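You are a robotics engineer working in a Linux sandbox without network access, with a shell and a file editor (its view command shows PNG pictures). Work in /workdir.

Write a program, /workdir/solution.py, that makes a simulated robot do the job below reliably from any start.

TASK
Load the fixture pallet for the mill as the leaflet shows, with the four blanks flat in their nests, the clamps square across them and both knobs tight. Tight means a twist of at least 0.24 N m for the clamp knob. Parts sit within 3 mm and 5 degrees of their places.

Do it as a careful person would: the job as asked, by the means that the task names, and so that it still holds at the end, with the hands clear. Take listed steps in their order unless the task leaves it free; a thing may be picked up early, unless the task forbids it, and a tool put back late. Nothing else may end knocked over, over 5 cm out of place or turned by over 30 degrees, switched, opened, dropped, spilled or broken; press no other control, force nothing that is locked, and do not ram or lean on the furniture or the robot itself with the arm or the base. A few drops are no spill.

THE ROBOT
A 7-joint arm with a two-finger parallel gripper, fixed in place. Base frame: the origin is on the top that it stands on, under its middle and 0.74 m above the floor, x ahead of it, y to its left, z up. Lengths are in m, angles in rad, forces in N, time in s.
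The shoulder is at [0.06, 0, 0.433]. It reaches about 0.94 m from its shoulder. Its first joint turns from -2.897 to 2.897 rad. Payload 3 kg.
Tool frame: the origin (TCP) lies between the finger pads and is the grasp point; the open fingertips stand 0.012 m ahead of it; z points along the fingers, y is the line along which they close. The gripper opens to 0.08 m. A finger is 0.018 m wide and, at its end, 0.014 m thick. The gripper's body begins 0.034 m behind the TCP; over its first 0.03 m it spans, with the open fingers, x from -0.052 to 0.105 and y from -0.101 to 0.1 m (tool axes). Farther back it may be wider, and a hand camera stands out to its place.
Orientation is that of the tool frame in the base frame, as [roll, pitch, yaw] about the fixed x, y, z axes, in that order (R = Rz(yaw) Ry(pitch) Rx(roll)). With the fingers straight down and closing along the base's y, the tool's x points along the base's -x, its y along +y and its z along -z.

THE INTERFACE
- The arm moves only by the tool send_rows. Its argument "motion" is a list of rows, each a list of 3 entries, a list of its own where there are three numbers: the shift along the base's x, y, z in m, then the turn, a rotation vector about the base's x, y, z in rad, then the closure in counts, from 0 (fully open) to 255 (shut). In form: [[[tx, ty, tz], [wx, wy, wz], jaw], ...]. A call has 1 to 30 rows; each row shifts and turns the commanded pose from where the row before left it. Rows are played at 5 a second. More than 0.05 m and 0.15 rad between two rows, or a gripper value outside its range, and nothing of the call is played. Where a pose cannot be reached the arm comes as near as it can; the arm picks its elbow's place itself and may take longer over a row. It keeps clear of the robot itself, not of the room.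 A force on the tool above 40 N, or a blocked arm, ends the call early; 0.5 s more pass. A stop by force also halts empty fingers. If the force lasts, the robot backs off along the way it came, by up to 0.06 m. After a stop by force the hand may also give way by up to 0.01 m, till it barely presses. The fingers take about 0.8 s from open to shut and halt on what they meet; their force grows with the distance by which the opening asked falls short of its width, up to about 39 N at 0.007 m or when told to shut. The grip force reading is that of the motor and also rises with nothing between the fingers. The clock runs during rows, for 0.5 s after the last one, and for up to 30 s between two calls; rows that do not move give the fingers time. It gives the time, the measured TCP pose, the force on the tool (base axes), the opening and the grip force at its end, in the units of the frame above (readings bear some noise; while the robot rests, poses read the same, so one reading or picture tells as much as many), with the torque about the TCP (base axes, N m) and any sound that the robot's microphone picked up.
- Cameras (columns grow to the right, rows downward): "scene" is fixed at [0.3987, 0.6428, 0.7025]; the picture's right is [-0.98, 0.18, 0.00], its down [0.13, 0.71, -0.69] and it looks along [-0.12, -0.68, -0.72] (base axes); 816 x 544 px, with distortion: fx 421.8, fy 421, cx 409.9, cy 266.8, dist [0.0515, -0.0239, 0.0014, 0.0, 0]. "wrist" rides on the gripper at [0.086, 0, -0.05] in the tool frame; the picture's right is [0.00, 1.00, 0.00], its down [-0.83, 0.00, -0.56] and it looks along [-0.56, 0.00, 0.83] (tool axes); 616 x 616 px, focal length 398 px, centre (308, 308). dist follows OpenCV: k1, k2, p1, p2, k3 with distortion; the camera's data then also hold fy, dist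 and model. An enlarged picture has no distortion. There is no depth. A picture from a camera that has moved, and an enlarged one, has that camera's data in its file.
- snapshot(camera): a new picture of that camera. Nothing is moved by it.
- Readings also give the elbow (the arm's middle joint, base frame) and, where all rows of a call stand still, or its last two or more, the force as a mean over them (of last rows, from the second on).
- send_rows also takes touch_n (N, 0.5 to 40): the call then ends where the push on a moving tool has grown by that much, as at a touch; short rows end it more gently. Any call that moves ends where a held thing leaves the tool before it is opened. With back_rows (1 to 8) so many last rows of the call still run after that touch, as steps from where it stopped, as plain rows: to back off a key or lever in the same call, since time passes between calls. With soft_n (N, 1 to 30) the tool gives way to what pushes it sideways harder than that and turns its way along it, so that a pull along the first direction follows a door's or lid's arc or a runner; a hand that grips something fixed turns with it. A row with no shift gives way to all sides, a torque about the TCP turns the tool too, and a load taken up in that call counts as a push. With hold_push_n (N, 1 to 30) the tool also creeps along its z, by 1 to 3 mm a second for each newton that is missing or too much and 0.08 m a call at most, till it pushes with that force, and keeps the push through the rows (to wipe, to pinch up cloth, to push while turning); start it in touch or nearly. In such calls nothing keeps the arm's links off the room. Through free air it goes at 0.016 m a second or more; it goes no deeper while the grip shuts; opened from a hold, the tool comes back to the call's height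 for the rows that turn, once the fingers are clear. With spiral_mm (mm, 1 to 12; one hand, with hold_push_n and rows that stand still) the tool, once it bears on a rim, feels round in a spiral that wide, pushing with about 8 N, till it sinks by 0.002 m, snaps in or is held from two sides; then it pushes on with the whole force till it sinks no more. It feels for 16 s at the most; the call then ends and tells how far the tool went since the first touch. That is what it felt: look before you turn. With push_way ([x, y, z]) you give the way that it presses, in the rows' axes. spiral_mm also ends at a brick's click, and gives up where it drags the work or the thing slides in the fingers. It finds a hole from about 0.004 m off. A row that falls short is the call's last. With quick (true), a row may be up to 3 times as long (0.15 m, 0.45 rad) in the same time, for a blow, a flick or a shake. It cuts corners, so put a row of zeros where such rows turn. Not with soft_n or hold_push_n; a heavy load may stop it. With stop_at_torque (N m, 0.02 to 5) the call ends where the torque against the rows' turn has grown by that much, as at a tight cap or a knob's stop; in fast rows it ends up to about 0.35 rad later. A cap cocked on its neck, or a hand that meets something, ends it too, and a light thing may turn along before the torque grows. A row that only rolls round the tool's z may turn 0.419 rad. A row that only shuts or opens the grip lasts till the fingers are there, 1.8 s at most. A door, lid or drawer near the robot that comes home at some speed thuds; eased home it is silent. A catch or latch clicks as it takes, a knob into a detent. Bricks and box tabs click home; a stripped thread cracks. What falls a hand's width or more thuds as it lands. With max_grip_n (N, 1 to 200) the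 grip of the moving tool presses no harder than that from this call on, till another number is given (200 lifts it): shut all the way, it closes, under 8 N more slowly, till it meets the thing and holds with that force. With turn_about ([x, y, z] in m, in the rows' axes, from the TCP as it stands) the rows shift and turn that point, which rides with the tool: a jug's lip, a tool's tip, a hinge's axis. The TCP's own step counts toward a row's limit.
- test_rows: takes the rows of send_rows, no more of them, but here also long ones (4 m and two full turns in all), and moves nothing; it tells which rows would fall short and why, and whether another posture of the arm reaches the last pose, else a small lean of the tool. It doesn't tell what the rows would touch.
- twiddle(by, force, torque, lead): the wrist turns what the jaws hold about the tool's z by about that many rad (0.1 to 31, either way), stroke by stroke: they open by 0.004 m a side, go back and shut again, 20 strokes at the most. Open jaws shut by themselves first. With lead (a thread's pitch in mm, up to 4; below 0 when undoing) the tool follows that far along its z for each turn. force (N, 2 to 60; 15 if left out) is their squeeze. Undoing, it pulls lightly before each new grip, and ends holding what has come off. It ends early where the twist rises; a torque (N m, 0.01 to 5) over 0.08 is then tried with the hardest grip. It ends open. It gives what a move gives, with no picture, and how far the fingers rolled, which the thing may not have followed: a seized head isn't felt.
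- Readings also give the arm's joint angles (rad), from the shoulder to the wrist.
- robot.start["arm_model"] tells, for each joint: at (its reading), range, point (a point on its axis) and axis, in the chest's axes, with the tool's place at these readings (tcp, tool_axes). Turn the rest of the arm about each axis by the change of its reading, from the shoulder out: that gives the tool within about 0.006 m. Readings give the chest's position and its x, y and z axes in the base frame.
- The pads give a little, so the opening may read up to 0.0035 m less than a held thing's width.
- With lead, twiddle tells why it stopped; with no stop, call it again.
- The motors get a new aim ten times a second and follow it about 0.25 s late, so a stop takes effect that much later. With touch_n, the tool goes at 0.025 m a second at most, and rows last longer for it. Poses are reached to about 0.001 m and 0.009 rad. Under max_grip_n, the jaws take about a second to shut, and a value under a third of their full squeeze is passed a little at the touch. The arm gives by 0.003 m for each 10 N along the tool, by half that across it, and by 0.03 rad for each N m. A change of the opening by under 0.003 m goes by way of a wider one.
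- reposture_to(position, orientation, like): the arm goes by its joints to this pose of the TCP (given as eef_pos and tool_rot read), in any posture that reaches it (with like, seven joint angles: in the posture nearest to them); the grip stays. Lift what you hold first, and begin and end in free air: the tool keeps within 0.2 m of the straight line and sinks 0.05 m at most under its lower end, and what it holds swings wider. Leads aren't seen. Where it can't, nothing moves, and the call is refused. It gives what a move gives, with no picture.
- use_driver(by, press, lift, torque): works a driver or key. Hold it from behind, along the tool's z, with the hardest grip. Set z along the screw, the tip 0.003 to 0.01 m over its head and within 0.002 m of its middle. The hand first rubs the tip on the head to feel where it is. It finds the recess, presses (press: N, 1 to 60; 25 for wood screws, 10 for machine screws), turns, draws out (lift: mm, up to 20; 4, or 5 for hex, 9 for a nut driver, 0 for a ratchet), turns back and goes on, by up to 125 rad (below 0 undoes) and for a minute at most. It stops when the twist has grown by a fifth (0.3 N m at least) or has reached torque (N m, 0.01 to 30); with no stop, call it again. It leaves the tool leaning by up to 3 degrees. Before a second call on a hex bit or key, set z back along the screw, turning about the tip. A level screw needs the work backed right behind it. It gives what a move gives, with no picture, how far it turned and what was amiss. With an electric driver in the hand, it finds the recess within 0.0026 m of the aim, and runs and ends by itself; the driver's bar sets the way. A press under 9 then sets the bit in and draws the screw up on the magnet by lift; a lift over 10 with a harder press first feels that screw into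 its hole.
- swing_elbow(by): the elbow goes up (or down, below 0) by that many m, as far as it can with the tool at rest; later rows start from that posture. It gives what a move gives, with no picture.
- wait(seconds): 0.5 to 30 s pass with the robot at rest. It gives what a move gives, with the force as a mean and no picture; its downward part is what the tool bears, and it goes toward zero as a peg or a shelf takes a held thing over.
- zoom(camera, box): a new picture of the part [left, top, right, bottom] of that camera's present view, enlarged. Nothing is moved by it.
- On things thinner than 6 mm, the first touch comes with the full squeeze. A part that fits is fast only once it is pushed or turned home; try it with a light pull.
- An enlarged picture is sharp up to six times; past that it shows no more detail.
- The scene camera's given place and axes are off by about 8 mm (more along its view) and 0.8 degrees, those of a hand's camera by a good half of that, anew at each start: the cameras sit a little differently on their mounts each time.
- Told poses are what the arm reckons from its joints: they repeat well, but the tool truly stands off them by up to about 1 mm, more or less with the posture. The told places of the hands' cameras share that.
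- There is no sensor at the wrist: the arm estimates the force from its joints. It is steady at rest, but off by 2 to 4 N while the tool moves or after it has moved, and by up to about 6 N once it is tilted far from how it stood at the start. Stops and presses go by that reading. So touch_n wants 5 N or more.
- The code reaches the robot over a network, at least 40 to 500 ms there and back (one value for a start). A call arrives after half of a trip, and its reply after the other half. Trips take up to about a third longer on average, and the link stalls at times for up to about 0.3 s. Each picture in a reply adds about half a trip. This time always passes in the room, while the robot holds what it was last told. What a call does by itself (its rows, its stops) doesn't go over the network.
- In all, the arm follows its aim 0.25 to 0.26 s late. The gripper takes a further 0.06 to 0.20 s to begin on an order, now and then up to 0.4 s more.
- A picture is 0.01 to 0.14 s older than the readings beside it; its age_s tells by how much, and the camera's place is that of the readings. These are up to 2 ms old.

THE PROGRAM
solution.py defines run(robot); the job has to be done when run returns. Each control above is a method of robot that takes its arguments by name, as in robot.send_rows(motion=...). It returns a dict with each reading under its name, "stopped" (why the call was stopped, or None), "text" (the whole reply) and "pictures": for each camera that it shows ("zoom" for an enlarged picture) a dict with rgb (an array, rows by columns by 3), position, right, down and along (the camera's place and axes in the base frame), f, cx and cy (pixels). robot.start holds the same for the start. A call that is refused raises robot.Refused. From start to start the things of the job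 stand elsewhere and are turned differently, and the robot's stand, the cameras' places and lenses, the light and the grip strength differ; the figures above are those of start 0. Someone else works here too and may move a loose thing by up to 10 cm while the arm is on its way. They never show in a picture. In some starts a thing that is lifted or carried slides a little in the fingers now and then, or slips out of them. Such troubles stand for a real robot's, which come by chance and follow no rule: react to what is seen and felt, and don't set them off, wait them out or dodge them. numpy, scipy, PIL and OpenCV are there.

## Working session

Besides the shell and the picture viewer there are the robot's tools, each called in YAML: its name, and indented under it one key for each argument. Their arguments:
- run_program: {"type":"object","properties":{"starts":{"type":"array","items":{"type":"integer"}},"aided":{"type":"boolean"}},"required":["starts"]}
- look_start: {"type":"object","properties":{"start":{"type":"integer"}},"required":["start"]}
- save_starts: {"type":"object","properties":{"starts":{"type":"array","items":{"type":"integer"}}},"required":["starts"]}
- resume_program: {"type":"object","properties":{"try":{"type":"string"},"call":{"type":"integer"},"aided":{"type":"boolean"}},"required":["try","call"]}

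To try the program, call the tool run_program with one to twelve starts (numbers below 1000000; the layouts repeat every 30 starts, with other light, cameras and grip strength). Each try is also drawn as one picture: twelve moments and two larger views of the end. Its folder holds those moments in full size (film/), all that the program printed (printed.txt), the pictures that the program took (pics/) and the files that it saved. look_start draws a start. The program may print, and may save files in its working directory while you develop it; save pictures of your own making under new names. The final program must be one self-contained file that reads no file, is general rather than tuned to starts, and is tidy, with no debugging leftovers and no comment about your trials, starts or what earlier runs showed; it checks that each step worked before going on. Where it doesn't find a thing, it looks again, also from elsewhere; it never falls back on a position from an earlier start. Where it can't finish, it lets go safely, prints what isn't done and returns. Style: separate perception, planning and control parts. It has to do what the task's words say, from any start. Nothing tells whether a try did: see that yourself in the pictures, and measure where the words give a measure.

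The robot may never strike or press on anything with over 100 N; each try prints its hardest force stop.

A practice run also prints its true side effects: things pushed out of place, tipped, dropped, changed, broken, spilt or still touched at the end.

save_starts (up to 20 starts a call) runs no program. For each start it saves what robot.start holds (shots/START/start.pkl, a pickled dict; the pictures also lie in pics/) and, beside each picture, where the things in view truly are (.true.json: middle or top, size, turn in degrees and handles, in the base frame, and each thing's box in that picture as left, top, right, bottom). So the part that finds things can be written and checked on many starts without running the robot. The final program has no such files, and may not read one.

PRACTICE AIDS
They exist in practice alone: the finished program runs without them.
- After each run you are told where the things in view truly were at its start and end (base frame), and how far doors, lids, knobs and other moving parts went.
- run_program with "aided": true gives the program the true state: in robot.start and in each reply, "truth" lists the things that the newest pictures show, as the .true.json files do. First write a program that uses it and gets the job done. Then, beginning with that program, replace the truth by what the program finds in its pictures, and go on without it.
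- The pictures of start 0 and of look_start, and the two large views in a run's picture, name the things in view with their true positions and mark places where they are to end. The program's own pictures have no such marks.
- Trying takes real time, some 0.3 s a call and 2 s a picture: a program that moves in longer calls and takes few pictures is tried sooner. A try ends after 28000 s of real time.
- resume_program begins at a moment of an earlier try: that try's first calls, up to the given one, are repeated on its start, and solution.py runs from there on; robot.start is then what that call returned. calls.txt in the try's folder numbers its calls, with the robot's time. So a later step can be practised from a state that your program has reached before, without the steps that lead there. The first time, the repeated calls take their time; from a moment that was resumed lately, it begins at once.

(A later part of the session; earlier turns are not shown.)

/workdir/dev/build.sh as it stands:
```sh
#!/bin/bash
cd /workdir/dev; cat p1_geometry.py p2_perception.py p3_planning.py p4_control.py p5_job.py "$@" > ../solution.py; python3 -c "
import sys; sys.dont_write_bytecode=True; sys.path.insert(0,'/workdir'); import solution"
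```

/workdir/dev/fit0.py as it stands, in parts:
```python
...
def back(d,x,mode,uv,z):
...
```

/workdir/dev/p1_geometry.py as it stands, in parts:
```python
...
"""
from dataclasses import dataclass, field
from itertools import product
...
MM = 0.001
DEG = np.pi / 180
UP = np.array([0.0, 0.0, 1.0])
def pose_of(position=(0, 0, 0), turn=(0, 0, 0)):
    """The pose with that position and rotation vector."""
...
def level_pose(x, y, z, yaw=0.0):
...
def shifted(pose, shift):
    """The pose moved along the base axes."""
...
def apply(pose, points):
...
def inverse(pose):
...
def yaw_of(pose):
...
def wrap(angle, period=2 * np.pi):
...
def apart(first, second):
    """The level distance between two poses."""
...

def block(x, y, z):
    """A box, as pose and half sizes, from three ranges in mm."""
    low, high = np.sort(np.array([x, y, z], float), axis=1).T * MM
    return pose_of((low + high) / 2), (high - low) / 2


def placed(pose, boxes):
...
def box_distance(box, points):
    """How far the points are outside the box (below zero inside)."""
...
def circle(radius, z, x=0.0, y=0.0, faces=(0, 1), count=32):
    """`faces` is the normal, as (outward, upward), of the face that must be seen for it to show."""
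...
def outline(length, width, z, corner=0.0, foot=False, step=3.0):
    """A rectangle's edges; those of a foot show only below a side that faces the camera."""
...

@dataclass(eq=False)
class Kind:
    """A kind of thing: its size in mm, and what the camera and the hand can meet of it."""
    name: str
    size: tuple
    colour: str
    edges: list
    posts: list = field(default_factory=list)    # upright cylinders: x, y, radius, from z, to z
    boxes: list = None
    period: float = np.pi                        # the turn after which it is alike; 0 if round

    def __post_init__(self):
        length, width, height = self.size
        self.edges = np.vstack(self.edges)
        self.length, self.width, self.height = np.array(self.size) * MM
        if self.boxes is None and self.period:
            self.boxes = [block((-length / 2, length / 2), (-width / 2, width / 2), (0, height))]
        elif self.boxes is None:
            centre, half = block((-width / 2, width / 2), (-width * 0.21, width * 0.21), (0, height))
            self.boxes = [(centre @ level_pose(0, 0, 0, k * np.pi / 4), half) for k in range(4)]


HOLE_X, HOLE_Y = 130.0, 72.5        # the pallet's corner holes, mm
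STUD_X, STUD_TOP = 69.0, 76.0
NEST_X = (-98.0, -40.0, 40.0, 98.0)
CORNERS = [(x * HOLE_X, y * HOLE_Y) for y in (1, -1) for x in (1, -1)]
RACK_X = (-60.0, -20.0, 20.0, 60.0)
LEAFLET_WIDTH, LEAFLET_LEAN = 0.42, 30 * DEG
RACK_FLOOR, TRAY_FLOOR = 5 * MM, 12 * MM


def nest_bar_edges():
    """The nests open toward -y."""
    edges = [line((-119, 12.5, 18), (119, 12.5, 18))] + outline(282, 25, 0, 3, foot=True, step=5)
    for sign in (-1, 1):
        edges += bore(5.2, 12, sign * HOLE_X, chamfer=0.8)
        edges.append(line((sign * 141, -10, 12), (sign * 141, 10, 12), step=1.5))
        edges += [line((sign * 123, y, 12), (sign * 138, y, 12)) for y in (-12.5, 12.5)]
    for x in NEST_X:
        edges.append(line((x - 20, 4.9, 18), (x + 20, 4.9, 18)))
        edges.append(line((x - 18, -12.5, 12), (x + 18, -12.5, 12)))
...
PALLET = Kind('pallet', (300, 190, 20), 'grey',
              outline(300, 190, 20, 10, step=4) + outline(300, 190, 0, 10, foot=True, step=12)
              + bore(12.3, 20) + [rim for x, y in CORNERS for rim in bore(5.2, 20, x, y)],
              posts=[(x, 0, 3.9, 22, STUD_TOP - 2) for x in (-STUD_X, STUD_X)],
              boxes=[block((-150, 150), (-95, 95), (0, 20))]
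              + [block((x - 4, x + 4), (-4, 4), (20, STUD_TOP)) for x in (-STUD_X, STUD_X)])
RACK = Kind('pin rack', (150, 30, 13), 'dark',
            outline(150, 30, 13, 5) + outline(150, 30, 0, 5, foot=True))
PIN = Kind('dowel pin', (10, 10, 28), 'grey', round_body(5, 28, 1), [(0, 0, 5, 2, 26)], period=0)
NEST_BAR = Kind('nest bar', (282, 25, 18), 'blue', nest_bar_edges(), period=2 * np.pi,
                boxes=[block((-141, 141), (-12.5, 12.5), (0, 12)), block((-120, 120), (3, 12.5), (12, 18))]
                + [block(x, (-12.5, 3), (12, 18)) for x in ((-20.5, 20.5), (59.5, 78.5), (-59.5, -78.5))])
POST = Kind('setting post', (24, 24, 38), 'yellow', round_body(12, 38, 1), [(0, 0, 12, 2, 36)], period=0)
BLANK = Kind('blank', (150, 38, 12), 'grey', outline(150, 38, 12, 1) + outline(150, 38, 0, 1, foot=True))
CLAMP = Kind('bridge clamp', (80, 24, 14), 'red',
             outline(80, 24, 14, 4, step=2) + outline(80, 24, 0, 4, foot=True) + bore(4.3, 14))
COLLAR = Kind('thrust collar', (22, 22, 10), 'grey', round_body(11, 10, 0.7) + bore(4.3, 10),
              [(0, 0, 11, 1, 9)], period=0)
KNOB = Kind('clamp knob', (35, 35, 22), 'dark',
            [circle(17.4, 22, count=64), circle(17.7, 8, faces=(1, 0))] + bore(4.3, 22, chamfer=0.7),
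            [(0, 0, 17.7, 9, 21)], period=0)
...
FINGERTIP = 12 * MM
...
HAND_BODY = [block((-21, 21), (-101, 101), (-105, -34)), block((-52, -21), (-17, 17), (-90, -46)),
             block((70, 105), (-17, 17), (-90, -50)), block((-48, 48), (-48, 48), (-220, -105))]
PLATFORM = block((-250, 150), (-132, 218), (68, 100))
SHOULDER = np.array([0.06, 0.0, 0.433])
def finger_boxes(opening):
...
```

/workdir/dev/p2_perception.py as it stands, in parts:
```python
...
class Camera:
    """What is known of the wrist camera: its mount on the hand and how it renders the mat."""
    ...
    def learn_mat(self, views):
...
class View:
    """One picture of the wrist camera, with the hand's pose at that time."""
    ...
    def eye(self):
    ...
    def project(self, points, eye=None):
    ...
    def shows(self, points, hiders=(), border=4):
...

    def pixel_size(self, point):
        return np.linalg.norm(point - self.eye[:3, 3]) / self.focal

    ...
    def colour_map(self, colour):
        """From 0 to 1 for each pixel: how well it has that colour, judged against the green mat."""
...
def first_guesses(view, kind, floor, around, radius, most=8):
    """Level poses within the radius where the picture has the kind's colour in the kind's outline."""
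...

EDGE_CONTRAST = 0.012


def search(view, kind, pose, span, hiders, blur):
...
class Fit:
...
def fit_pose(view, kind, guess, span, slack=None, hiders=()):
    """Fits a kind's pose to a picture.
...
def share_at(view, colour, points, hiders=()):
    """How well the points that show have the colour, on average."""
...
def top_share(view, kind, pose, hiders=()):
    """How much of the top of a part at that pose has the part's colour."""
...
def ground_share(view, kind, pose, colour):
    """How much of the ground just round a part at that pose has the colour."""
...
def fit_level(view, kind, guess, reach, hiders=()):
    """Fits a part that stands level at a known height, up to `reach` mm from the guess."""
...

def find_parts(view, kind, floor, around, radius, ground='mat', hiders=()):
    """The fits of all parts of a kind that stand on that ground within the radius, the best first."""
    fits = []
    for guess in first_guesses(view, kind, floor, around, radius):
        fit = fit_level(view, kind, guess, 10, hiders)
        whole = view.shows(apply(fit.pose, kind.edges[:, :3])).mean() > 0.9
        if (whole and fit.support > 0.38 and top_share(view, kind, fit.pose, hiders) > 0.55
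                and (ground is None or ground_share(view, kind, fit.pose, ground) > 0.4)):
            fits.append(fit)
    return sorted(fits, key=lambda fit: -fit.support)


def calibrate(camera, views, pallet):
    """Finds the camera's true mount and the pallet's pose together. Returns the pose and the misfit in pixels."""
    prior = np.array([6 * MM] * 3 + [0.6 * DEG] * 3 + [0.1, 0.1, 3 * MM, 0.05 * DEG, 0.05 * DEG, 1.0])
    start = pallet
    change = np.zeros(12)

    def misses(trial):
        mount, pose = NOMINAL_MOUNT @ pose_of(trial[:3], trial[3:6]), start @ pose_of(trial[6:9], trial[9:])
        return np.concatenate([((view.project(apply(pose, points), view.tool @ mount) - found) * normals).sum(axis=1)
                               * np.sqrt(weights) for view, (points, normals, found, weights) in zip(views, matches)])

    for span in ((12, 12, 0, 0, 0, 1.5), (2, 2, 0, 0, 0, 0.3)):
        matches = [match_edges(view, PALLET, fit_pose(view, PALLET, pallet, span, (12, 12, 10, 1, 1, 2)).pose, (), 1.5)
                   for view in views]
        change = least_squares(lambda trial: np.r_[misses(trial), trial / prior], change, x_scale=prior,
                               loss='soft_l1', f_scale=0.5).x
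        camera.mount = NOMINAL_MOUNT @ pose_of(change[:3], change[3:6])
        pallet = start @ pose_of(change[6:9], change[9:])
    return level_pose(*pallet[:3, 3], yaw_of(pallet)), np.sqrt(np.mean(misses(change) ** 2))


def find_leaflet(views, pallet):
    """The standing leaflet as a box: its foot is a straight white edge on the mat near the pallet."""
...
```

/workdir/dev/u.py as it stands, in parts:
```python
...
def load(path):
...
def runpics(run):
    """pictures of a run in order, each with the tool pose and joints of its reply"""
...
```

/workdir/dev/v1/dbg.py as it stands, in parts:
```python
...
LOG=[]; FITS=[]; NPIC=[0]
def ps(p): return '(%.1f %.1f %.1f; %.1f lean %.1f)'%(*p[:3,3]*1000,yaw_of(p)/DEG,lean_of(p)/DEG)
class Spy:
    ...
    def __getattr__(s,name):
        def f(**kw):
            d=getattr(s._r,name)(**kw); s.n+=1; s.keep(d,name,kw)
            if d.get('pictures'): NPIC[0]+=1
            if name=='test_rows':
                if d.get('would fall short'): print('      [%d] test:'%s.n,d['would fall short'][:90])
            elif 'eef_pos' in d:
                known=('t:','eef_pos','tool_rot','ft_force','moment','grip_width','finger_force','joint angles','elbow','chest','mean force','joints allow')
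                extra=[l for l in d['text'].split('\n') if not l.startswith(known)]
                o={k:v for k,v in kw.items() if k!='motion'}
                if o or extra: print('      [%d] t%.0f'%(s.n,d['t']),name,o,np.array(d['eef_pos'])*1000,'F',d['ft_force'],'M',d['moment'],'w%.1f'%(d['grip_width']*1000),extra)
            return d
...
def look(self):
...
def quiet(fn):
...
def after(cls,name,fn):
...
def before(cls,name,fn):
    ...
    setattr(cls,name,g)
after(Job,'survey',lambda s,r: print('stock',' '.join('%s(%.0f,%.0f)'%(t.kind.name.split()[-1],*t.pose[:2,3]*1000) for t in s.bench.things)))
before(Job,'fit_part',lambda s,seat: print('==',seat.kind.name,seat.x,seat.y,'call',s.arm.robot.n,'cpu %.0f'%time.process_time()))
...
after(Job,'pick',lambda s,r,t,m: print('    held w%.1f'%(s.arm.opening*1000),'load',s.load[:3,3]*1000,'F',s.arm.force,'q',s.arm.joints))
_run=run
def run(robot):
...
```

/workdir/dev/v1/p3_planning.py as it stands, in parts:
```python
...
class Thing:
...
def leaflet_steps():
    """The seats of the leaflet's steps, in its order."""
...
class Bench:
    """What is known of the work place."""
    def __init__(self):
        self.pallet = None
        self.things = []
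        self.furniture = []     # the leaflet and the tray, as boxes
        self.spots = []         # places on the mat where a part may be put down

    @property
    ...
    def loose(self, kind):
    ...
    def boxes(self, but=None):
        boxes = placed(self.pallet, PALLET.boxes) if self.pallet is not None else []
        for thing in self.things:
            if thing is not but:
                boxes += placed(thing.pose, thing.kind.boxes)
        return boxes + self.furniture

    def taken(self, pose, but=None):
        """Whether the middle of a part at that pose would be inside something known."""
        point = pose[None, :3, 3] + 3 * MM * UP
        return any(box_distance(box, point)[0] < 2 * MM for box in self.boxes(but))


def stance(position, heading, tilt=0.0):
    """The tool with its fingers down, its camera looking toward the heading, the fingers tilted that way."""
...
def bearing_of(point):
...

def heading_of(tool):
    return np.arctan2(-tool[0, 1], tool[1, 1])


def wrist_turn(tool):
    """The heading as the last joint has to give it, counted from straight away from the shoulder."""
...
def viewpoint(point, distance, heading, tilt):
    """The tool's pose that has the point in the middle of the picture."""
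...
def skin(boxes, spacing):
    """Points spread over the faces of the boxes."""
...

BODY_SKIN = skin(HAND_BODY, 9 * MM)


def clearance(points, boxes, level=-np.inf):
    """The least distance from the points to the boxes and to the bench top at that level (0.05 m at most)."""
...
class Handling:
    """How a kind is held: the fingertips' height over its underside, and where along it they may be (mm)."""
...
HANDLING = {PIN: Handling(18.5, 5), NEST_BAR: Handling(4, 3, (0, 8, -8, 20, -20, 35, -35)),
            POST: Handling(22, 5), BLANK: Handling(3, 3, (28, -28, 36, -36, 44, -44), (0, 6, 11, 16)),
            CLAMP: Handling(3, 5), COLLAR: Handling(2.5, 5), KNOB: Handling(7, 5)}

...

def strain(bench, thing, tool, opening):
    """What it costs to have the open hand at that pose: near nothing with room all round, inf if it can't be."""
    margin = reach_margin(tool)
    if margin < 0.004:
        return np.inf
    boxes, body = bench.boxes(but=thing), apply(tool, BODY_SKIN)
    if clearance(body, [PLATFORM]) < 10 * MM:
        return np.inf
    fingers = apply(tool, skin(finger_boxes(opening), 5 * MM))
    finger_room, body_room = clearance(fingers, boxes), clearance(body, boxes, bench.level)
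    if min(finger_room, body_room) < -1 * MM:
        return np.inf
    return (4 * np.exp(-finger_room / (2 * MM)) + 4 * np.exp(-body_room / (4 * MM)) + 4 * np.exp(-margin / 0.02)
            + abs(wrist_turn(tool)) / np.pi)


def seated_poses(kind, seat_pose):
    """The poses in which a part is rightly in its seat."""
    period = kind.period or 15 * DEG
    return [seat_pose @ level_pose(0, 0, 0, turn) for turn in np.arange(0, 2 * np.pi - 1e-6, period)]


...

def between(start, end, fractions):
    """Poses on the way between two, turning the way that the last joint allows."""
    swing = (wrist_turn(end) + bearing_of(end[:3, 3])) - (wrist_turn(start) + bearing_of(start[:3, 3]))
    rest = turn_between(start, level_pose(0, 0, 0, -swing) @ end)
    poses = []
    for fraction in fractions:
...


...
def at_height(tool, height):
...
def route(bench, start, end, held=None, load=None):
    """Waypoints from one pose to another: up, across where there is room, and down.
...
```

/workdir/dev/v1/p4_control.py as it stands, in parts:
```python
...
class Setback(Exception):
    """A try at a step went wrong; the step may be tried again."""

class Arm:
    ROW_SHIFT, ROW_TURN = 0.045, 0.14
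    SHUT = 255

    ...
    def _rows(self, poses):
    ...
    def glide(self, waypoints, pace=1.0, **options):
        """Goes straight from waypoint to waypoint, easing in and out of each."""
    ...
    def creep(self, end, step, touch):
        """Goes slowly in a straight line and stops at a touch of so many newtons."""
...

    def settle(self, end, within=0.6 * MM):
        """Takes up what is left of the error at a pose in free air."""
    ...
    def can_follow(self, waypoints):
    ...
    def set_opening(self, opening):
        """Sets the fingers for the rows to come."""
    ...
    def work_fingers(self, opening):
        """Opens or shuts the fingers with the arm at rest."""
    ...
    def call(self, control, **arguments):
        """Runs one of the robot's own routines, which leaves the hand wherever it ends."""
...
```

```bash
cd /workdir/dev; python3 - <<'E'
s=open('p1_geometry.py').read()
s=s.replace("(150, 30, 13)","(152, 32, 14)").replace("outline(150, 30, 13, 5) + outline(150, 30, 0, 5, foot=True)","outline(152, 32, 14, 5) + outline(152, 32, 0, 5, foot=True)")
s=s.replace('''def block(x, y, z):''','''def alike(pose, period):
    """The poses in which a part that is the same after each such turn (0 if round) looks as in this one."""
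    return [pose @ level_pose(0, 0, 0, turn) for turn in np.arange(0, 2 * np.pi - 1e-6, period or 15 * DEG)]


def block(x, y, z):''')
open('p1_geometry.py','w').write(s)

s=open('p2_perception.py').read()
s=s.replace('''    def pixel_size(self, point):''','''    def frames(self, kind, pose):
        """Whether all of a part at that pose is in the picture."""
        return self.shows(apply(pose, kind.edges[:, :3])).mean() > 0.95

    def pixel_size(self, point):''')
s=s.replace('''        whole = view.shows(apply(fit.pose, kind.edges[:, :3])).mean() > 0.9
        if (whole and fit.support > 0.38 and top_share(view, kind, fit.pose, hiders) > 0.55
''','''        if (view.frames(kind, fit.pose) and fit.support > SEEN and top_share(view, kind, fit.pose, hiders) > 0.55
''')
s=s.replace('''EDGE_CONTRAST = 0.012
''','''EDGE_CONTRAST = 0.012
SEEN = 0.3              # the least support at which a part counts as seen
''')
s=s.replace('''def calibrate(camera''','''def find_pins(view, rack):
    """The poses of the pins in the rack: their tops are bright where an empty hole or the rack is dark."""
    pins = [rack @ pose_of((x * MM, 0, RACK_FLOOR)) for x in RACK_X]
    top = circle(2, PIN.size[2])[:, :3]
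    return [pin for pin in pins if share_at(view, 'dark', apply(pin, top)) < 0.5]


def bare_mat(view, level):
    """Points of the bench that the picture shows, and how far the bare mat extends round each."""
    cell = 5 * MM
    x, y = np.meshgrid(*[np.arange(-0.4, 0.4, cell)] * 2)
    points = np.c_[x.ravel() + view.eye[0, 3], y.ravel() + view.eye[1, 3], np.full(x.size, level)]
    pixels = view.project(points).reshape(*x.shape, 2).astype(np.float32)
    bare = view.shows(points).reshape(x.shape) & (cv2.remap(view.colour_map('mat'), pixels, None, cv2.INTER_LINEAR) > 0.5)
    return points, cv2.distanceTransform(bare.astype(np.uint8), cv2.DIST_L2, 5).ravel() * cell


def calibrate(camera''')
open('p2_perception.py','w').write(s)

s=open('p3_planning.py').read()
s=s.replace("""        self.furniture = []     # the leaflet and the tray, as boxes
        self.spots = []         # places on the mat where a part may be put down
""","""        self.leaflet = []       # as boxes
""").replace("return boxes + self.furniture","return boxes + self.leaflet")
s=s.replace('''    def taken(self, pose, but=None):
        """Whether the middle of a part at that pose would be inside something known."""
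        point = pose[None, :3, 3] + 3 * MM * UP
        return any(box_distance(box, point)[0] < 2 * MM for box in self.boxes(but))
''','''    def taken(self, kind, pose):
        """Whether the top of a part at that pose would be inside something known."""
        point = apply(pose, [(0, 0, kind.height - 3 * MM)])
        return any(box_distance(box, point)[0] < 2 * MM for box in self.boxes())

    def move_pallet(self, pose):
        for thing in self.things:
            if thing.fitted:
                thing.pose = pose @ inverse(self.pallet) @ thing.pose
        self.pallet = pose
''')
a=s.index('@dataclass\nclass Grip:'); b=s.index('def strain(')
s=s[:a]+'''@dataclass
class Grip:
    hold: np.ndarray            # the tool in the part's frame, once the fingers have shut
    skew: float                 # the turn by which the part comes into line as they shut
    opening: float              # of the fingers as they come and go
    cost: float

    def tool_at(self, pose):
        return pose @ level_pose(0, 0, 0, self.skew) @ self.hold


def grips(kind, offsets, tilts, skews=(0,)):
    """Ways to grip a part from above, the fingers closing along its y."""
    handling = HANDLING[kind]
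    headings = (0, np.pi) if kind.period > np.pi else (0,)
    plays = (handling.play, 1.7 if kind.period else 2.5)
    for heading, offset, tilt, skew, play in product(headings, offsets, tilts, skews, plays):
        lean = abs(tilt) * DEG
        height = handling.tips * MM + FINGERTIP * np.cos(lean) + 9 * MM * np.sin(lean)
        footprint = 18 * MM / np.cos(lean) + kind.height * np.tan(lean)
        opening = kind.width / np.cos(skew * DEG) + footprint * np.tan(abs(skew) * DEG) + 2 * play * MM
        if opening <= 0.08 and not (skew and offset):
            yield Grip(stance((offset * MM, 0, height), heading, tilt * DEG), skew * DEG, opening,
                       abs(offset) / 20 + abs(tilt) / 10 + abs(skew) / 5 + (play < handling.play))


'''+s[b:]
a=s.index('def seated_poses('); b=s.index('def between(')
s=s[:a]+'''@dataclass
class Move:
    """A part taken with a grip and put down at a goal."""
    thing: Thing
    start: np.ndarray           # the part's pose, turned as the grip takes it
    grip: Grip
    cost: float
    goal: np.ndarray = None

    @property
    def pick(self):
        return self.grip.tool_at(self.start)


def ranked(moves):
    return sorted((move for move in moves if np.isfinite(move.cost)), key=lambda move: move.cost)


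def picks(bench, thing, choices):
    """The ways to take a part with one of the grips, the best first."""
    return ranked(Move(thing, start, grip, grip.cost + strain(bench, thing, grip.tool_at(start), grip.opening))
                  for grip in choices for start in alike(thing.pose, thing.kind.period))


def moves_to_seat(bench, thing, seat):
    """Ways to take a part straight to its seat, the best first."""
    kind, handling = thing.kind, HANDLING[thing.kind]
    moves = []
    for grip in grips(kind, handling.offsets, handling.tilts):
        takes = picks(bench, thing, [grip])
        for goal in alike(seat.pose(bench.pallet), kind.period) if takes else ():
            put = goal @ grip.hold
            cost = strain(bench, thing, put, grip.opening)
            moves += [replace(take, goal=goal, cost=take.cost + cost + abs(wrist_turn(put) - wrist_turn(take.pick)) / 6)
                      for take in takes]
    return ranked(moves)


def awkward_picks(bench, thing):
    """Ways to get hold of a part that lies where no square grip reaches it, the best first."""
    kind = thing.kind
    far = min(kind.size[0] / 2 - 14, 44) if kind.period else 0
    return picks(bench, thing, grips(kind, sorted({0, far, -far}), (0, -15, -25, -35, -43, 15, 25),
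                                     (0, 15, -15, 28, -28, 40, -40) if kind is CLAMP else (0,)))


def resting_place(bench, thing, hold, opening, points, room):
    """Where on the bare mat to put a part down so that it is easy to take again; None if nowhere."""
    reach = np.linalg.norm(points[:, :2] - SHOULDER[:2], axis=1)
    merit = np.minimum(room, thing.kind.length / 2 + 0.05) - np.maximum(np.abs(reach - 0.42) - 0.08, 0)
    merit -= 0.03 * np.linalg.norm(points - thing.pose[:3, 3], axis=1)
    merit[room < thing.kind.width / 2 + 0.02] = -np.inf
    places = []
    while len(places) < 100 and np.isfinite(merit.max()):
        spot = points[merit.argmax()]
        for pose in alike(level_pose(*spot), 0):
            body = clearance(apply(pose, skin(thing.kind.boxes, 12 * MM)), bench.boxes(but=thing))
            if body > 10 * MM:
                places.append((strain(bench, thing, pose @ hold, opening) - 100 * merit.max() - 30 * body, pose))
        merit[np.linalg.norm(points - spot, axis=1) < 0.05] = -np.inf
    cost, pose = min(places, key=lambda place: place[0], default=(np.inf, None))
    return pose if np.isfinite(cost) else None


def overview(bench, point, distance):
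    """The tool's pose for a picture from above, as near to straight over the point as there is room for."""
    reach = np.linalg.norm(point[:2] - SHOULDER[:2])
    tilt = np.interp(reach, (0.15, 0.35, 0.55, 0.85), (-50, -34, -28, 0)) * DEG
    for extra in np.arange(0, 0.25, 0.04):
        tool = viewpoint(point, distance + extra, bearing_of(point), tilt)
        if clearance(apply(tool, OPEN_HAND_SKIN), bench.boxes() + [PLATFORM]) > 25 * MM:
            break
    return tool


'''+s[b:]
s=s.replace("BODY_SKIN = skin(HAND_BODY, 9 * MM)\n","BODY_SKIN = skin(HAND_BODY, 9 * MM)\nOPEN_HAND_SKIN = np.vstack([BODY_SKIN, skin(finger_boxes(0.08), 12 * MM)])\n")
s=s.replace("COLLAR: Handling(2.5, 5)","COLLAR: Handling(2, 5)")
open('p3_planning.py','w').write(s)
s=open('p1_geometry.py').read()
s=s.replace("from dataclasses import dataclass, field","from dataclasses import dataclass, field, replace")
open('p1_geometry.py','w').write(s)

s=open('p4_control.py').read()
s=s.replace('''class Arm:
''','''class Missing(Setback):
    """A part is not where it should be, and has to be looked for round that place."""

    def __init__(self, thing, why):
        super().__init__(f'the {thing.kind.name} {why}')
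        self.thing = thing


class Arm:
    """Sends rows, and keeps track of the pose last commanded (aim) and the pose last read (tool)."""
''')
s=s.replace('''    def settle(self''','''    def feel_in(self, push, spiral):
        """Presses down and feels round for the hole that the held part just misses."""
        self.call('send_rows', motion=self._rows([self.aim] * 2), hold_push_n=push, spiral_mm=spiral,
                  push_way=[0, 0, -1])

    def settle(self''')
s=s.rstrip('\n')+'''


class Handler:
    """Takes parts, carries them and puts them in, and checks each of these by sight and touch."""
    TIGHT = 0.4             # N m, well over the 0.24 N m asked for
    THREAD_LEAD = 1.25      # mm

    def __init__(self, arm, bench):
        self.arm, self.bench = arm, bench
        self.held = None        # the thing in the fingers,
        self.load = None        # its pose in the tool's frame,
        self.grip = None        # and how it was taken

    def travel(self, end):
        """Moves through free air."""
        stopped = self.arm.glide(route(self.bench, self.arm.tool, end, self.held, self.load), 0.7 if self.held else 1.0)
        self.check_hold()
        if stopped:
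            raise Setback(f'the arm was stopped on its way: {stopped}')

    def look_down_on(self, point, distance):
        if not self.held:
            self.arm.set_opening(0.08)
        self.travel(overview(self.bench, point, distance))
        return self.arm.look()

    def check_hold(self):
        """Follows the held part, and raises Missing if the fingers no longer stand at its width."""
        if self.held:
            self.held.pose = self.arm.tool @ self.load
            if not -4.5 * MM < self.arm.opening - self.held.kind.width < 2.5 * MM:
                raise Missing(self.release(), 'is not in the fingers')

    def release(self):
        """Opens the fingers and draws them back."""
        arm, thing, self.held = self.arm, self.held, None
        arm.work_fingers(max(self.grip.opening, arm.opening))
        arm.glide([standoff(arm.aim)], 0.4)
        return thing

    def pick(self, move):
        """Grips the part where a close picture shows it, and lifts it clear."""
        arm, thing, kind = self.arm, move.thing, move.thing.kind
        others = self.bench.boxes(but=thing)
        arm.set_opening(move.grip.opening)
        self.travel(standoff(move.pick))
        fit = fit_level(arm.look(), kind, move.start, 5, others)
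        if fit.support < SEEN or abs(wrap(yaw_of(fit.pose) - yaw_of(move.start))) > 15 * DEG:
            raise Missing(thing, 'is not where it was')
        pick = move.grip.tool_at(fit.pose)
        near = standoff(pick, kind.height - HANDLING[kind].tips * MM + 5 * MM)
        self.grip = move.grip
        if not arm.glide([near], 0.4):
            arm.settle(near)
            arm.creep(pick, 3 * MM, 8)
        if np.linalg.norm(arm.tool[:3, 3] - pick[:3, 3]) > 2.5 * MM:
            self.release()
            raise Missing(thing, 'could not be reached by the fingers')
        arm.work_fingers(0)
        self.held, self.load = thing, inverse(arm.tool) @ fit.pose @ level_pose(0, 0, 0, move.grip.skew)
        self.check_hold()
        reach = 10 if move.grip.skew else 3
        fit = fit_pose(arm.look(), kind, thing.pose, (reach, 2, 0, 0, 0, 2 if kind.period else 0), hiders=others)
        if fit.support < SEEN:
            raise Missing(self.release(), 'is not between the fingers as it should be')
        self.load = inverse(arm.tool) @ fit.pose
        arm.glide([shifted(arm.aim, 0.03 * UP)], 0.2)
        self.check_hold()

    def measure_load(self):
        """Sees how the part sits in the fingers by now. Returns the picture."""
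        view, kind = self.arm.look(), self.held.kind
        yaw = 0.5 if kind.period else 0
        fit = fit_pose(view, kind, view.tool @ self.load, (3, 0, 8, 0, 3, 0), (0.7, 0.5, 3, 0.3, 1.5, yaw),
                       self.bench.boxes(but=self.held))
        if fit.support < SEEN:
            raise Setback(f'the {kind.name} sits askew in the fingers')
        self.held.pose, self.load = fit.pose, inverse(view.tool) @ fit.pose
        return view

    def line_up(self, seat, goal):
        """Brings the part just over its guide. Returns the tool's pose at which the part will be home."""
        arm, bench = self.arm, self.bench
        lead_in = seat.lead_in * MM
        self.travel(shifted(goal, (lead_in + 0.02) * UP) @ inverse(self.load))
        view = self.measure_load()
        parts = [box for thing in bench.things for box in placed(thing.pose, thing.kind.boxes)]
        pallet = fit_pose(view, PALLET, bench.pallet, (2, 2, 0, 0, 0, 0), (0.3, 0.3, 0, 0, 0, 0), parts)
        if pallet.samples > 60 and pallet.support < 0.2:
            raise Setback('the pallet is not where it was')
        home = pallet.pose @ inverse(bench.pallet) @ goal @ inverse(self.load)
        entry = shifted(home, (lead_in + 4 * MM) * UP)
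        arm.glide([entry], 0.3)
        arm.settle(entry)
        self.check_hold()
        return home

    def height_left(self, home, goal):
        """How far the part still is over its goal: by the hand's pose, and by a picture where that is in doubt."""
        self.check_hold()
        if abs(self.arm.tool[2, 3] - home[2, 3]) > 1.2 * MM:
            self.measure_load()
        return self.held.pose[2, 3] - goal[2, 3]

    def insert(self, seat, goal):
        """Lowers the part into its seat till it bears there."""
        arm = self.arm
        for _ in range(3):
            home = self.line_up(seat, goal)
            past_home = shifted(home, -4 * MM * UP)
            arm.creep(past_home, 1.2 * MM, 10)
            left = self.height_left(home, goal)
            if left > 1.5 * MM:
                arm.feel_in(12, 3)
                arm.creep(shifted(arm.aim, (past_home[2, 3] - arm.aim[2, 3]) * UP), 1.2 * MM, 10)
                left = self.height_left(home, goal)
            if abs(left) < 1.5 * MM:
                return
            arm.glide([shifted(arm.aim, (seat.lead_in * MM + 0.01) * UP)], 0.2)
            self.check_hold()
        raise Setback(f'the {seat.kind.name} does not go into its place')

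    def screw_on(self, seat, goal):
        """Sets the knob on its stud and turns it down till it is tight."""
        arm = self.arm
        home = self.line_up(seat, goal)
        arm.creep(home, 0.7 * MM, 7)
        self.check_hold()
        self.load = None
        knob, self.held = self.held, None
        knob.pose = goal
        for _ in range(6):
            reply = arm.call('twiddle', by=31, lead=self.THREAD_LEAD, torque=self.TIGHT)
            arm.set_opening(arm.opening)
            if reply['stopped']:
                break
        self.held = knob
        if 'torque asked for' not in (reply['stopped'] or '') or arm.tool[2, 3] - home[2, 3] > 3 * MM:
            raise Missing(self.release(), 'did not screw down tight')

    def free_ground(self):
        """Looks for bare mat within easy reach."""
        bearing = bearing_of(self.bench.pallet[:3, 3]) - 25 * DEG
        return bare_mat(self.look_down_on(bench_point(bearing, 0.4), 0.45), self.bench.level)

    def set_down(self, ground):
        """Puts the held part down on the mat."""
        arm = self.arm
        goal = resting_place(self.bench, self.held, inverse(self.load), self.grip.opening, *ground)
        if goal is None:
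            raise Setback(f'there is no room to put the {self.held.kind.name} down')
        self.travel(shifted(goal, 0.015 * UP) @ inverse(self.load))
        arm.creep(shifted(goal, -4 * MM * UP) @ inverse(self.load), 1.2 * MM, 7)
        self.check_hold()
        self.held.pose = goal
        return self.release()
'''
open('p4_control.py','w').write(s)
s=open('p3_planning.py').read()
s=s.replace('''def heading_of(tool):''','''def bench_point(bearing, reach):
    return np.array([SHOULDER[0] + reach * np.cos(bearing), SHOULDER[1] + reach * np.sin(bearing), 0])


def standoff(tool, distance=0.06):
    """The tool drawn back along its fingers."""
    return shifted(tool, -distance * tool[:3, 2])


def heading_of(tool):''')
open('p3_planning.py','w').write(s)
E
cat > p5_job.py <<'E'


# ======================================================================================
# The job: find everything, then go through the leaflet's steps
# ======================================================================================

STOCK = {RACK: 1, NEST_BAR: 2, CLAMP: 2, POST: 1, BLANK: 4, KNOB: 2, COLLAR: 2, PIN: 4}
TRIES = 6


class Job:
    def __init__(self, robot):
        self.arm, self.bench = Arm(robot), Bench()
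        self.handler = Handler(self.arm, self.bench)
        self.seats = leaflet_steps()
        self.lookouts = []      # points that, seen from above, cover the bench
        self.doubt = None       # where a part went missing

    # ---- finding things

    def survey(self):
        """Finds the pallet, calibrates the camera on it, and finds the leaflet and the parts."""
        arm, bench, handler = self.arm, self.bench, self.handler
        arm.glide([at_height(arm.aim, 0.42)])
        views, sightings = [], []
        for bearings in ((25, -10, -45), (-80,), (60, 95)):
            points = [bench_point(bearing * DEG, 0.45) for bearing in bearings]
            self.lookouts += points
            views += [handler.look_down_on(point, 0.56) for point in points]
            arm.camera.learn_mat(views)
            sightings = [(fit, view) for view in views for fit in find_parts(view, PALLET, 0, view.eye[:2, 3], 0.4)]
            if sightings:
                break
        else:
            raise Setback('the pallet was not found')
        pallet = max(sightings, key=lambda sighting: sighting[0].support)[0].pose
        bench.pallet = max(alike(pallet, np.pi), key=lambda pose: pose[:2, 0] @ (pose[:2, 3] - SHOULDER[:2]))
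        views.append(handler.look_down_on(bench.pallet[:3, 3], 0.5))
        bench.leaflet = find_leaflet(views, bench.pallet)
        close = []
        for x, distance, heading, tilt in ((0, 0.3, 0, -34), (-0.07, 0.22, 0, 5), (0.06, 0.25, 80, 0),
                                           (0.08, 0.24, -80, 0), (-0.08, 0.24, -80, -15)):
            handler.travel(viewpoint(apply(bench.pallet, (x, 0, 0.02)), distance,
                                     yaw_of(bench.pallet) + heading * DEG, tilt * DEG))
            close.append(arm.look())
        bench.pallet, misfit = calibrate(arm.camera, close + [views[-1]] + [view for _, view in sightings], bench.pallet)
        if misfit > 1.0:
            raise Setback('the pictures of the pallet do not agree')
        bench.leaflet = find_leaflet(views, bench.pallet)
        ends = [apply(bench.pallet, (x, 0, 0)) for x in (-0.3, 0.3)]
        self.lookouts += ends
        self.take_stock(views + [handler.look_down_on(point, 0.42) for point in ends])

    def take_stock(self, views):
        """Forgets the loose things that the pictures do not bear out, and adds those that they show."""
        bench = self.bench
        for thing in list(bench.things):
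            seeing = [view for view in views if view.frames(thing.kind, thing.pose)]
            if seeing and not thing.fitted and all(
                    fit_level(view, thing.kind, thing.pose, 2, bench.boxes(but=thing)).support < SEEN for view in seeing):
                bench.things.remove(thing)
        for kind, count in STOCK.items():
            def wanted():
                return sum(thing.kind is kind for thing in bench.things) < count

            for pose in self.sightings(kind, views) if wanted() else ():
                if wanted() and not bench.taken(kind, pose):
                    bench.things.append(Thing(kind, pose))

    def sightings(self, kind, views):
        """The poses at which the pictures show a kind, the surest first."""
        if kind is PIN:
            for rack in self.bench.loose(RACK):
                for view in [view for view in views if view.frames(RACK, rack.pose)][-1:]:
                    yield from find_pins(view, rack.pose)
        for floor, ground in ((TRAY_FLOOR, 'yellow'), (0, 'mat'))[kind is not BLANK:]:
            fits = [fit for view in views
                    for fit in find_parts(view, kind, self.bench.level + floor, view.eye[:2, 3], 0.45, ground)]
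            yield from (fit.pose for fit in sorted(fits, key=lambda fit: -fit.support))

    def look_for(self, kind):
        """Looks where something went missing, and all over the bench while no loose part of the kind is known."""
        if self.doubt is not None:
            self.take_stock([self.handler.look_down_on(self.doubt, 0.36)])
            self.doubt = None
        for point in self.lookouts:
            if not self.bench.loose(kind):
                self.take_stock([self.handler.look_down_on(point, 0.42)])
        if not self.bench.loose(kind):
            raise Setback(f'no loose {kind.name} was found')

    def recheck_pallet(self):
        bench = self.bench
        view = self.handler.look_down_on(bench.pallet[:3, 3], 0.36)
        fits = ([fit_level(view, PALLET, bench.pallet, 10)]
                + find_parts(view, PALLET, bench.level, bench.pallet[:2, 3], 0.12))
        fit = max(fits, key=lambda fit: fit.support)
        pose = min(alike(fit.pose, np.pi), key=lambda pose: abs(wrap(yaw_of(pose) - yaw_of(bench.pallet))))
        if fit.support > SEEN and apart(pose, bench.pallet) > 1 * MM:
            bench.move_pallet(pose)

    # ---- the steps

    def choose(self, moves):
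        """The best of the moves that the arm can carry out, or None."""
        tried = []
        for move in moves:
            if len(tried) < 30 and not any(np.allclose(move.pick, pick) for pick in tried):
                tried.append(move.pick)
                if self.arm.can_follow(route(self.bench, self.arm.tool, standoff(move.pick)) + [move.pick]):
                    return move
        return None

    def plan(self, seat):
        """A move that takes a part to the seat. One that lies awkwardly is first brought to a free spot."""
        bench, handler = self.bench, self.handler
        move = self.choose(ranked(move for thing in bench.loose(seat.kind) for move in moves_to_seat(bench, thing, seat)))
        if move:
            return move
        ground = handler.free_ground()
        move = self.choose(ranked(move for thing in bench.loose(seat.kind) for move in awkward_picks(bench, thing)))
        if not move:
            raise Setback(f'the {seat.kind.name} lies where the fingers cannot get at it')
        handler.pick(move)
        thing = handler.set_down(ground)
        move = self.choose(moves_to_seat(bench, thing, seat))
        if not move:
            raise Setback(f'no grip takes the {seat.kind.name} to its place')
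        return move

    def is_seated(self, view, seat, thing):
        kind = seat.kind
        goal = min(alike(seat.pose(self.bench.pallet), kind.period), key=lambda pose: np.abs(pose - thing.pose).sum())
        fit = fit_pose(view, kind, goal, (4, 4, 0, 0, 0, 4 if kind.period else 0), hiders=self.bench.boxes(but=thing))
        return (fit.support > SEEN and apart(fit.pose, goal) < 2.5 * MM
                and abs(wrap(yaw_of(fit.pose) - yaw_of(goal))) < 3.5 * DEG)

    def fit_part(self, seat):
        """One try at a step."""
        handler = self.handler
        if handler.held:
            handler.set_down(handler.free_ground())
            self.recheck_pallet()
        self.look_for(seat.kind)
        move = self.plan(seat)
        handler.pick(move)
        if seat.kind is KNOB:
            handler.screw_on(seat, move.goal)
        else:
            handler.insert(seat, move.goal)
        thing = handler.release()
        thing.pose = move.goal
        if not (self.is_seated(self.arm.look(), seat, thing)
                or self.is_seated(handler.look_down_on(move.goal[:3, 3], 0.2), seat, thing)):
            raise Missing(thing, 'is not in its place')
        thing.fitted, seat.thing = True, thing

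    def complete(self, seat):
        for _ in range(TRIES):
            try:
                return self.fit_part(seat)
            except Setback as setback:
                print(f'Setback: {setback}.')
                if isinstance(setback, Missing):
                    self.bench.things.remove(setback.thing)
                    self.doubt = setback.thing.pose[:3, 3] * (1, 1, 0)
        raise Setback(f'the {seat.kind.name} could not be fitted')

    def finish(self):
        """Lets go of anything held, takes the hand clear, and says what is not done."""
        arm, handler = self.arm, self.handler
        try:
            if handler.held:
                handler.set_down(handler.free_ground())
        except Setback:
            if handler.held:
                arm.creep(shifted(arm.aim, -(handler.held.pose[2, 3] + 5 * MM) * UP), 3 * MM, 7)
                handler.release()
        arm.glide([at_height(arm.aim, 0.22)])
        undone = Counter(seat.kind.name for seat in self.seats if not seat.thing)
        if undone:
            print('Not done: ' + ', '.join(f'{count} x {name}' for name, count in undone.items()) + '.')
        else:
            print('The pallet is loaded and both knobs are tight.')


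def run(robot):
    job = Job(robot)
    try:
        job.survey()
        for seat in job.seats:
            job.complete(seat)
    except (Setback, robot.Refused) as trouble:
        print(f'Giving up: {trouble}.')
    job.finish()
E
sed -i 's/^from dataclasses import dataclass, field, replace/from collections import Counter\nfrom dataclasses import dataclass, field, replace/' p1_geometry.py
python3 - <<'E'
s=open('/workdir/dev/dbg.py').read()
a=s.index("after(Job,'survey'"); b=s.index("_run=run")
s=s[:a]+'''def stock(s): return ' '.join('%s(%.0f,%.0f)'%(t.kind.name.split()[-1],*t.pose[:2,3]*1000) for t in s.bench.things if not t.fitted)
Job.take_stock=quiet(Job.take_stock)
after(Job,'take_stock',lambda s,r,v: print('stock #%d'%v[-1].n,stock(s)))
STATES={}
def dump(s,seat):
    b=s.bench; k=s.seats.index(seat)
    STATES[k]=dict(call=s.arm.robot.n,k=k,pallet=b.pallet,leaflet=b.leaflet,things=[(t.kind.name,t.pose,t.fitted) for t in b.things],mount=s.arm.camera.mount,mat=s.arm.camera.mat,lookouts=s.lookouts,jaw=s.arm.jaw)
    print('== %d'%k,seat.kind.name,seat.x,seat.y,'call',s.arm.robot.n,'cpu %.0f'%time.process_time())
before(Job,'complete',dump)
before(Handler,'pick',lambda s,m: print('  pick',ps(m.start),'hold',m.grip.hold[:3,3]*1000,'turn %.0f tilt %.0f skew %.0f open %.0f cost %.1f'%(wrist_turn(m.pick)/DEG,np.arccos(-m.pick[2,2])/DEG,m.grip.skew/DEG,m.grip.opening*1000,m.cost),'put turn %.0f'%(wrist_turn(m.goal@m.grip.hold)/DEG) if m.goal is not None else 'RELAY'))
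after(Handler,'pick',lambda s,r,m: print('    held w%.1f'%(s.arm.opening*1000),'load',s.load[:3,3]*1000,'q',s.arm.joints))
after(Handler,'height_left',lambda s,r,home,goal: print('    left %.1f'%(r*1000),(s.arm.tool[:3,3]-home[:3,3])*1000))
after(Handler,'set_down',lambda s,r,g: print('    set down',ps(r.pose)))
RESUME=None
def resume(job):
    st=RESUME; KINDS={k.name:k for k in globals().values() if isinstance(k,Kind)}; b=job.bench
    b.pallet=st['pallet']; b.leaflet=st['leaflet']; b.things=[Thing(KINDS[n],p,f) for n,p,f in st['things']]
    job.arm.camera.mount=st['mount']; job.arm.camera.mat=st['mat']; job.lookouts=st['lookouts']; job.arm.jaw=st['jaw']
    for seat in job.seats[:st['k']]: seat.thing=min((t for t in b.things if t.fitted and t.kind is seat.kind),key=lambda t: apart(t.pose,seat.pose(b.pallet)))
_survey=Job.survey; _complete=Job.complete
Job.survey=lambda s: resume(s) if RESUME else _survey(s)
Job.complete=lambda s,seat: None if seat.thing else _complete(s,seat)
_run=run
def run(robot):
    try: _run(Spy(robot))
    except Exception: print(traceback.format_exc())
    finally:
        for n,o in (('log',LOG),('fits',FITS),('states',STATES)): pickle.dump(o,open(n+'.pkl','wb'))
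        print(('.'*150+'\\n')*0+'END cpu %.0f'%time.process_time())
'''
s=s.replace("""extra=[l for l in d['text'].split('\\n') if not l.startswith(known)]""","""extra=[l.replace('the force on the tool changed by as much as was asked','touch').split('; the commanded pose now')[0] for l in d['text'].split('\\n') if not l.startswith(known)]""")
s=s.replace("if o or extra: print(","if extra or set(o)-{'touch_n'}: print(")
open('/workdir/dev/dbg.py','w').write(s)
E
cat > resume.sh <<'E'
#!/bin/bash
# resume.sh run step [extra.py]: builds a solution that continues that run at that step
cd /workdir/dev; python3 - "$1" "$2" <<'P'
import pickle,sys
st=pickle.load(open(f'/workdir/runs/{sys.argv[1]}/states.pkl','rb'))[int(sys.argv[2])]
open('/tmp/resume.py','w').write(f'\nRESUME=pickle.loads({pickle.dumps(st)!r})\n'); print('call',st['call'])
P
./build.sh dbg.py /tmp/resume.py $3
E
chmod +x resume.sh; ./build.sh dbg.py
cat > stock.py <<'E'
import sys,time; sys.path.insert(0,'/workdir/dev')
from u import *
exec(''.join(open(f'/workdir/dev/{f}').read() for f in ('p1_geometry.py','p2_perception.py','p3_planning.py','p4_control.py','p5_job.py')))
def mkviews(run,cam):
    out=[]
    for d in runpics(run):
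        T=np.eye(4);T[:3,:3]=d['R'];T[:3,3]=d['p']; v=View(cam,d,T,d['w']); v.file=d['file']; out.append(v)
    return out
if __name__=='__main__':
  for run in sys.argv[1:]:
    cam=Camera(); V=mkviews(run,cam); cam.learn_mat(V[:3])
    if os.path.exists(run+'/fits.pkl'): cam.mount=pickle.load(open(run+'/fits.pkl','rb'))[-1]['mount']
    print(run,len(V))
    for kind in STOCK:
        for floor,ground in ((TRAY_FLOOR,'yellow'),(0,'mat'))[kind is not BLANK:]:
            t=time.time(); print(' ',kind.name,ground,' | '.join(' '.join('(%.0f,%.0f)%.2f'%(*f.pose[:2,3]*1000,f.support) for f in find_parts(v,kind,floor,v.eye[:2,3],0.45,ground)) for v in V[:4]+V[9:10]),'%.1fs'%(time.time()-t))
E
python3 stock.py ../runs/008_start0
```

```text
../runs/008_start0 53
  pin rack mat (485,321)0.57 |  | (287,-514)0.32 | (485,321)0.48 |  4.6s
  nest bar mat (418,21)0.75 | (474,-134)0.81 (418,21)0.75 | (417,20)0.73 (474,-134)0.72 | (418,21)0.80 (474,-134)0.66 |  11.0s
  bridge clamp mat (277,-68)0.82 (240,153)0.73 | (277,-69)0.86 (240,152)0.83 | (276,-68)0.85 |  |  4.5s
  setting post mat (401,230)0.87 | (406,211)0.32 |  | (401,230)0.75 |  1.0s
  blank yellow (734,441)0.42 |  |  | (810,336)0.67 (838,278)0.57 | (785,393)0.70 (812,336)0.56 (839,278)0.49 (758,451)0.44 4.5s
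  blank mat (488,319)0.30 | (575,28)0.45 (465,138)0.32 |  | (655,-84)0.36 (485,319)0.31 |  4.5s
  clamp knob mat (391,-199)0.79 (321,24)0.70 (428,304)0.49 (544,344)0.41 | (391,-200)0.72 (320,23)0.71 (429,294)0.40 | (390,-199)0.68 (320,23)0.63 | (391,-200)0.76 (320,24)0.67 |  0.7s
  thrust collar mat (429,170)0.89 (357,164)0.86 | (357,164)0.79 (429,170)0.76 |  | (429,170)0.83 (356,164)0.83 |  1.2s
  dowel pin mat  |  |  | (363,163)0.63 |  3.3s
```

```bash
cd /workdir/dev; sed -i "s/'(%.0f,%.0f)%.2f'%(\*f.pose\[:2,3\]\*1000,f.support)/'(%.0f,%.0f)%.0f,%.0f,%.0f'%(*f.pose[:2,3]*1000,f.support*100,top_share(v,kind,f.pose)*100,ground_share(v,kind,f.pose,ground)*100)/; s/,'%.1fs'%(time.time()-t))/)/" stock.py; (python3 stock.py ../runs/008_start0 ../runs/006_start2 > /tmp/a.txt &  python3 stock.py ../runs/006_start3 ../runs/006_start13 > /tmp/b.txt; wait); cat /tmp/a.txt /tmp/b.txt | grep -v "nest bar\|bridge"
```

```text
../runs/008_start0 53
  pin rack mat (485,321)57,92,100 |  | (287,-514)32,93,42 | (485,321)48,84,94 | 
  setting post mat (401,230)87,100,95 | (406,211)32,97,100 |  | (401,230)75,100,96 | 
  blank yellow (734,441)42,87,74 |  |  | (810,336)67,100,100 (838,278)57,100,100 | (785,393)70,100,100 (812,336)56,100,100 (839,278)49,100,100 (758,451)44,100,100
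  blank mat (488,319)30,88,100 | (575,28)45,100,53 (465,138)32,100,52 |  | (655,-84)36,90,46 (485,319)31,87,100 | 
  clamp knob mat (391,-199)79,100,100 (321,24)70,100,100 (428,304)49,95,75 (544,344)41,84,70 | (391,-200)72,100,99 (320,23)71,100,100 (429,294)40,85,85 | (390,-199)68,100,100 (320,23)63,81,99 | (391,-200)76,100,100 (320,24)67,100,100 | 
  thrust collar mat (429,170)89,100,100 (357,164)86,100,100 | (357,164)79,100,100 (429,170)76,100,100 |  | (429,170)83,100,100 (356,164)83,100,100 | 
  dowel pin mat  |  |  | (363,163)63,66,77 | 
../runs/006_start2 3
  pin rack mat (585,-138)62,83,100 | (591,-134)52,95,100 | (594,-129)69,92,100
  setting post mat (481,-186)68,83,99 | (486,-182)85,100,96 | (489,-177)71,100,100
  blank yellow (767,-427)38,93,92 | (794,-297)55,100,100 (795,-233)41,100,100 | 
  blank mat (584,-140)41,88,98 | (588,-135)50,88,93 (432,-242)31,100,53 | 
  clamp knob mat (153,-443)69,100,100 (124,-337)66,100,100 (534,-106)41,67,79 | (131,-333)64,100,100 (545,-98)51,100,77 (642,-172)48,77,70 (577,-123)48,99,54 (602,-142)32,90,63 | (638,-160)39,84,74 (543,-87)38,87,96 (575,-111)35,91,73 (607,-135)35,89,72
  thrust collar mat (389,-134)67,100,100 (451,-133)66,100,100 | (395,-129)69,100,100 (456,-129)65,100,100 | (397,-123)73,100,100 (459,-123)65,100,100
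  dowel pin mat  |  | (457,-113)47,84,87 (457,-113)47,85,87 (398,-113)41,78,87 (398,-113)40,79,87
../runs/006_start3 3
  pin rack mat (490,304)49,89,100 | (491,308)45,89,100 | 
  setting post mat (431,202)84,100,100 |  | 
  blank yellow (697,445)58,100,100 (782,350)57,100,100 (825,303)41,100,100 (740,397)37,100,100 |  | 
  blank mat (489,301)42,89,92 | (490,29)48,100,53 (570,29)44,100,53 (644,-88)37,88,54 | (656,-163)32,100,54
  clamp knob mat (427,-235)50,100,100 (260,-105)49,100,100 (433,290)47,97,75 (546,317)35,84,69 | (427,-232)50,100,100 (433,286)44,82,83 (260,-99)42,100,100 | (429,-226)62,100,100 (261,-95)53,100,99
  thrust collar mat (338,241)58,100,100 (364,185)58,100,100 (554,328)47,100,49 | (338,245)51,100,93 (364,190)44,100,100 | 
  dowel pin mat  |  | 
../runs/006_start13 3
  pin rack mat  |  | (533,343)46,92,99
  setting post mat  | (409,212)33,100,100 | (409,236)86,100,94
  blank yellow  |  | (864,245)60,100,100 (817,289)58,100,100 (725,378)51,100,100 (771,333)50,100,100
  blank mat  | (499,26)47,100,53 (578,26)46,100,53 | (532,341)37,88,90
  clamp knob mat (437,-194)73,100,100 (317,-139)67,100,100 | (438,-193)71,100,100 (318,-138)60,91,100 (471,319)36,87,84 | (439,-187)77,100,100 (320,-133)77,100,100 (590,352)37,88,65 (473,327)37,85,74
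  thrust collar mat  | (331,184)75,100,100 (397,178)72,100,100 | (333,189)75,100,100 (399,183)75,100,100
  dowel pin mat  |  | 
```

```bash
cd /workdir/dev; python3 - <<'E'
s=open('p2_perception.py').read()
a=s.index('def find_parts('); b=s.index('def find_pins(')
s=s[:a]+'''def find_parts(view, kind, floor, around, radius, ground='mat'):
    """The fits of all parts of a kind that stand on that ground within the radius, judged by colour too."""
    fits = [fit_level(view, kind, guess, 10) for guess in first_guesses(view, kind, floor, around, radius)]
    fits = [replace(fit, support=fit.support * top_share(view, kind, fit.pose) * ground_share(view, kind, fit.pose, ground))
            for fit in fits if view.frames(kind, fit.pose)]
    return [fit for fit in fits if fit.support > SEEN]


'''+s[b:]
open('p2_perception.py','w').write(s)
s=open('p3_planning.py').read()
s=s.replace('''        """Whether the top of a part at that pose would be inside something known."""
        point = apply(pose, [(0, 0, kind.height - 3 * MM)])
        return any(box_distance(box, point)[0] < 2 * MM for box in self.boxes())
''','''        """Whether a part at that pose would be inside something known, other than a pin in its rack."""
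        rack = next(iter(self.loose(RACK)), None) if kind is PIN else None
        point = apply(pose, [(0, 0, 3 * MM)])
        return any(box_distance(box, point)[0] < 2 * MM for box in self.boxes(but=rack))
''')
open('p3_planning.py','w').write(s)
E
python3 - <<'E'
from stock import *
for run in ('008_start0','006_start2','006_start3','006_start13','006_start8'):
    cam=Camera(); V=mkviews('../runs/'+run,cam)[:3]; cam.learn_mat(V)
    print(run,[[(np.round(f.pose[:2,3],3),round(f.support,2),round(ground_share(v,PALLET,f.pose,'mat'),2)) for f in find_parts(v,PALLET,0,v.eye[:2,3],0.4)] for v in V])
    for v in V:
        for r in find_parts(v,RACK,0,v.eye[:2,3],0.45): print('  pins',len(find_pins(v,r.pose)),[round(share_at(v,'dark',apply(r.pose@pose_of((x*MM,0,RACK_FLOOR)),circle(2,28)[:,:3])),2) for x in RACK_X])
E
./build.sh dbg.py
```

```text
008_start0 [[(array([0.571, 0.135]), np.float64(0.81), np.float32(1.0))], [], []]
  pins 4 [np.float32(0.0), np.float32(0.0), np.float32(0.0), np.float32(0.0)]
006_start2 [[(array([ 0.503, -0.316]), np.float64(0.77), np.float32(1.0))], [], []]
  pins 4 [np.float32(0.0), np.float32(0.0), np.float32(0.0), np.float32(0.0)]
  pins 4 [np.float32(0.03), np.float32(0.0), np.float32(0.0), np.float32(0.0)]
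  pins 4 [np.float32(0.0), np.float32(0.0), np.float32(0.02), np.float32(0.0)]
006_start3 [[(array([0.567, 0.132]), np.float64(0.69), np.float32(1.0))], [(array([0.567, 0.136]), np.float64(0.4), np.float32(0.71))], []]
  pins 4 [np.float32(0.0), np.float32(0.0), np.float32(0.0), np.float32(0.0)]
  pins 4 [np.float32(0.0), np.float32(0.0), np.float32(0.0), 0.0]
006_start13 [[], [], [(array([0.577, 0.137]), np.float64(0.8), np.float32(1.0))]]
  pins 4 [np.float32(0.0), np.float32(0.0), np.float32(0.0), np.float32(0.0)]
006_start8 [[(array([0.58 , 0.128]), np.float64(0.48), np.float32(1.0))], [], []]
  pins 4 [np.float32(0.03), np.float32(0.0), np.float32(0.0), np.float32(0.0)]
  pins 4 [np.float32(0.27), np.float32(0.0), np.float32(0.0), np.float32(0.0)]
```

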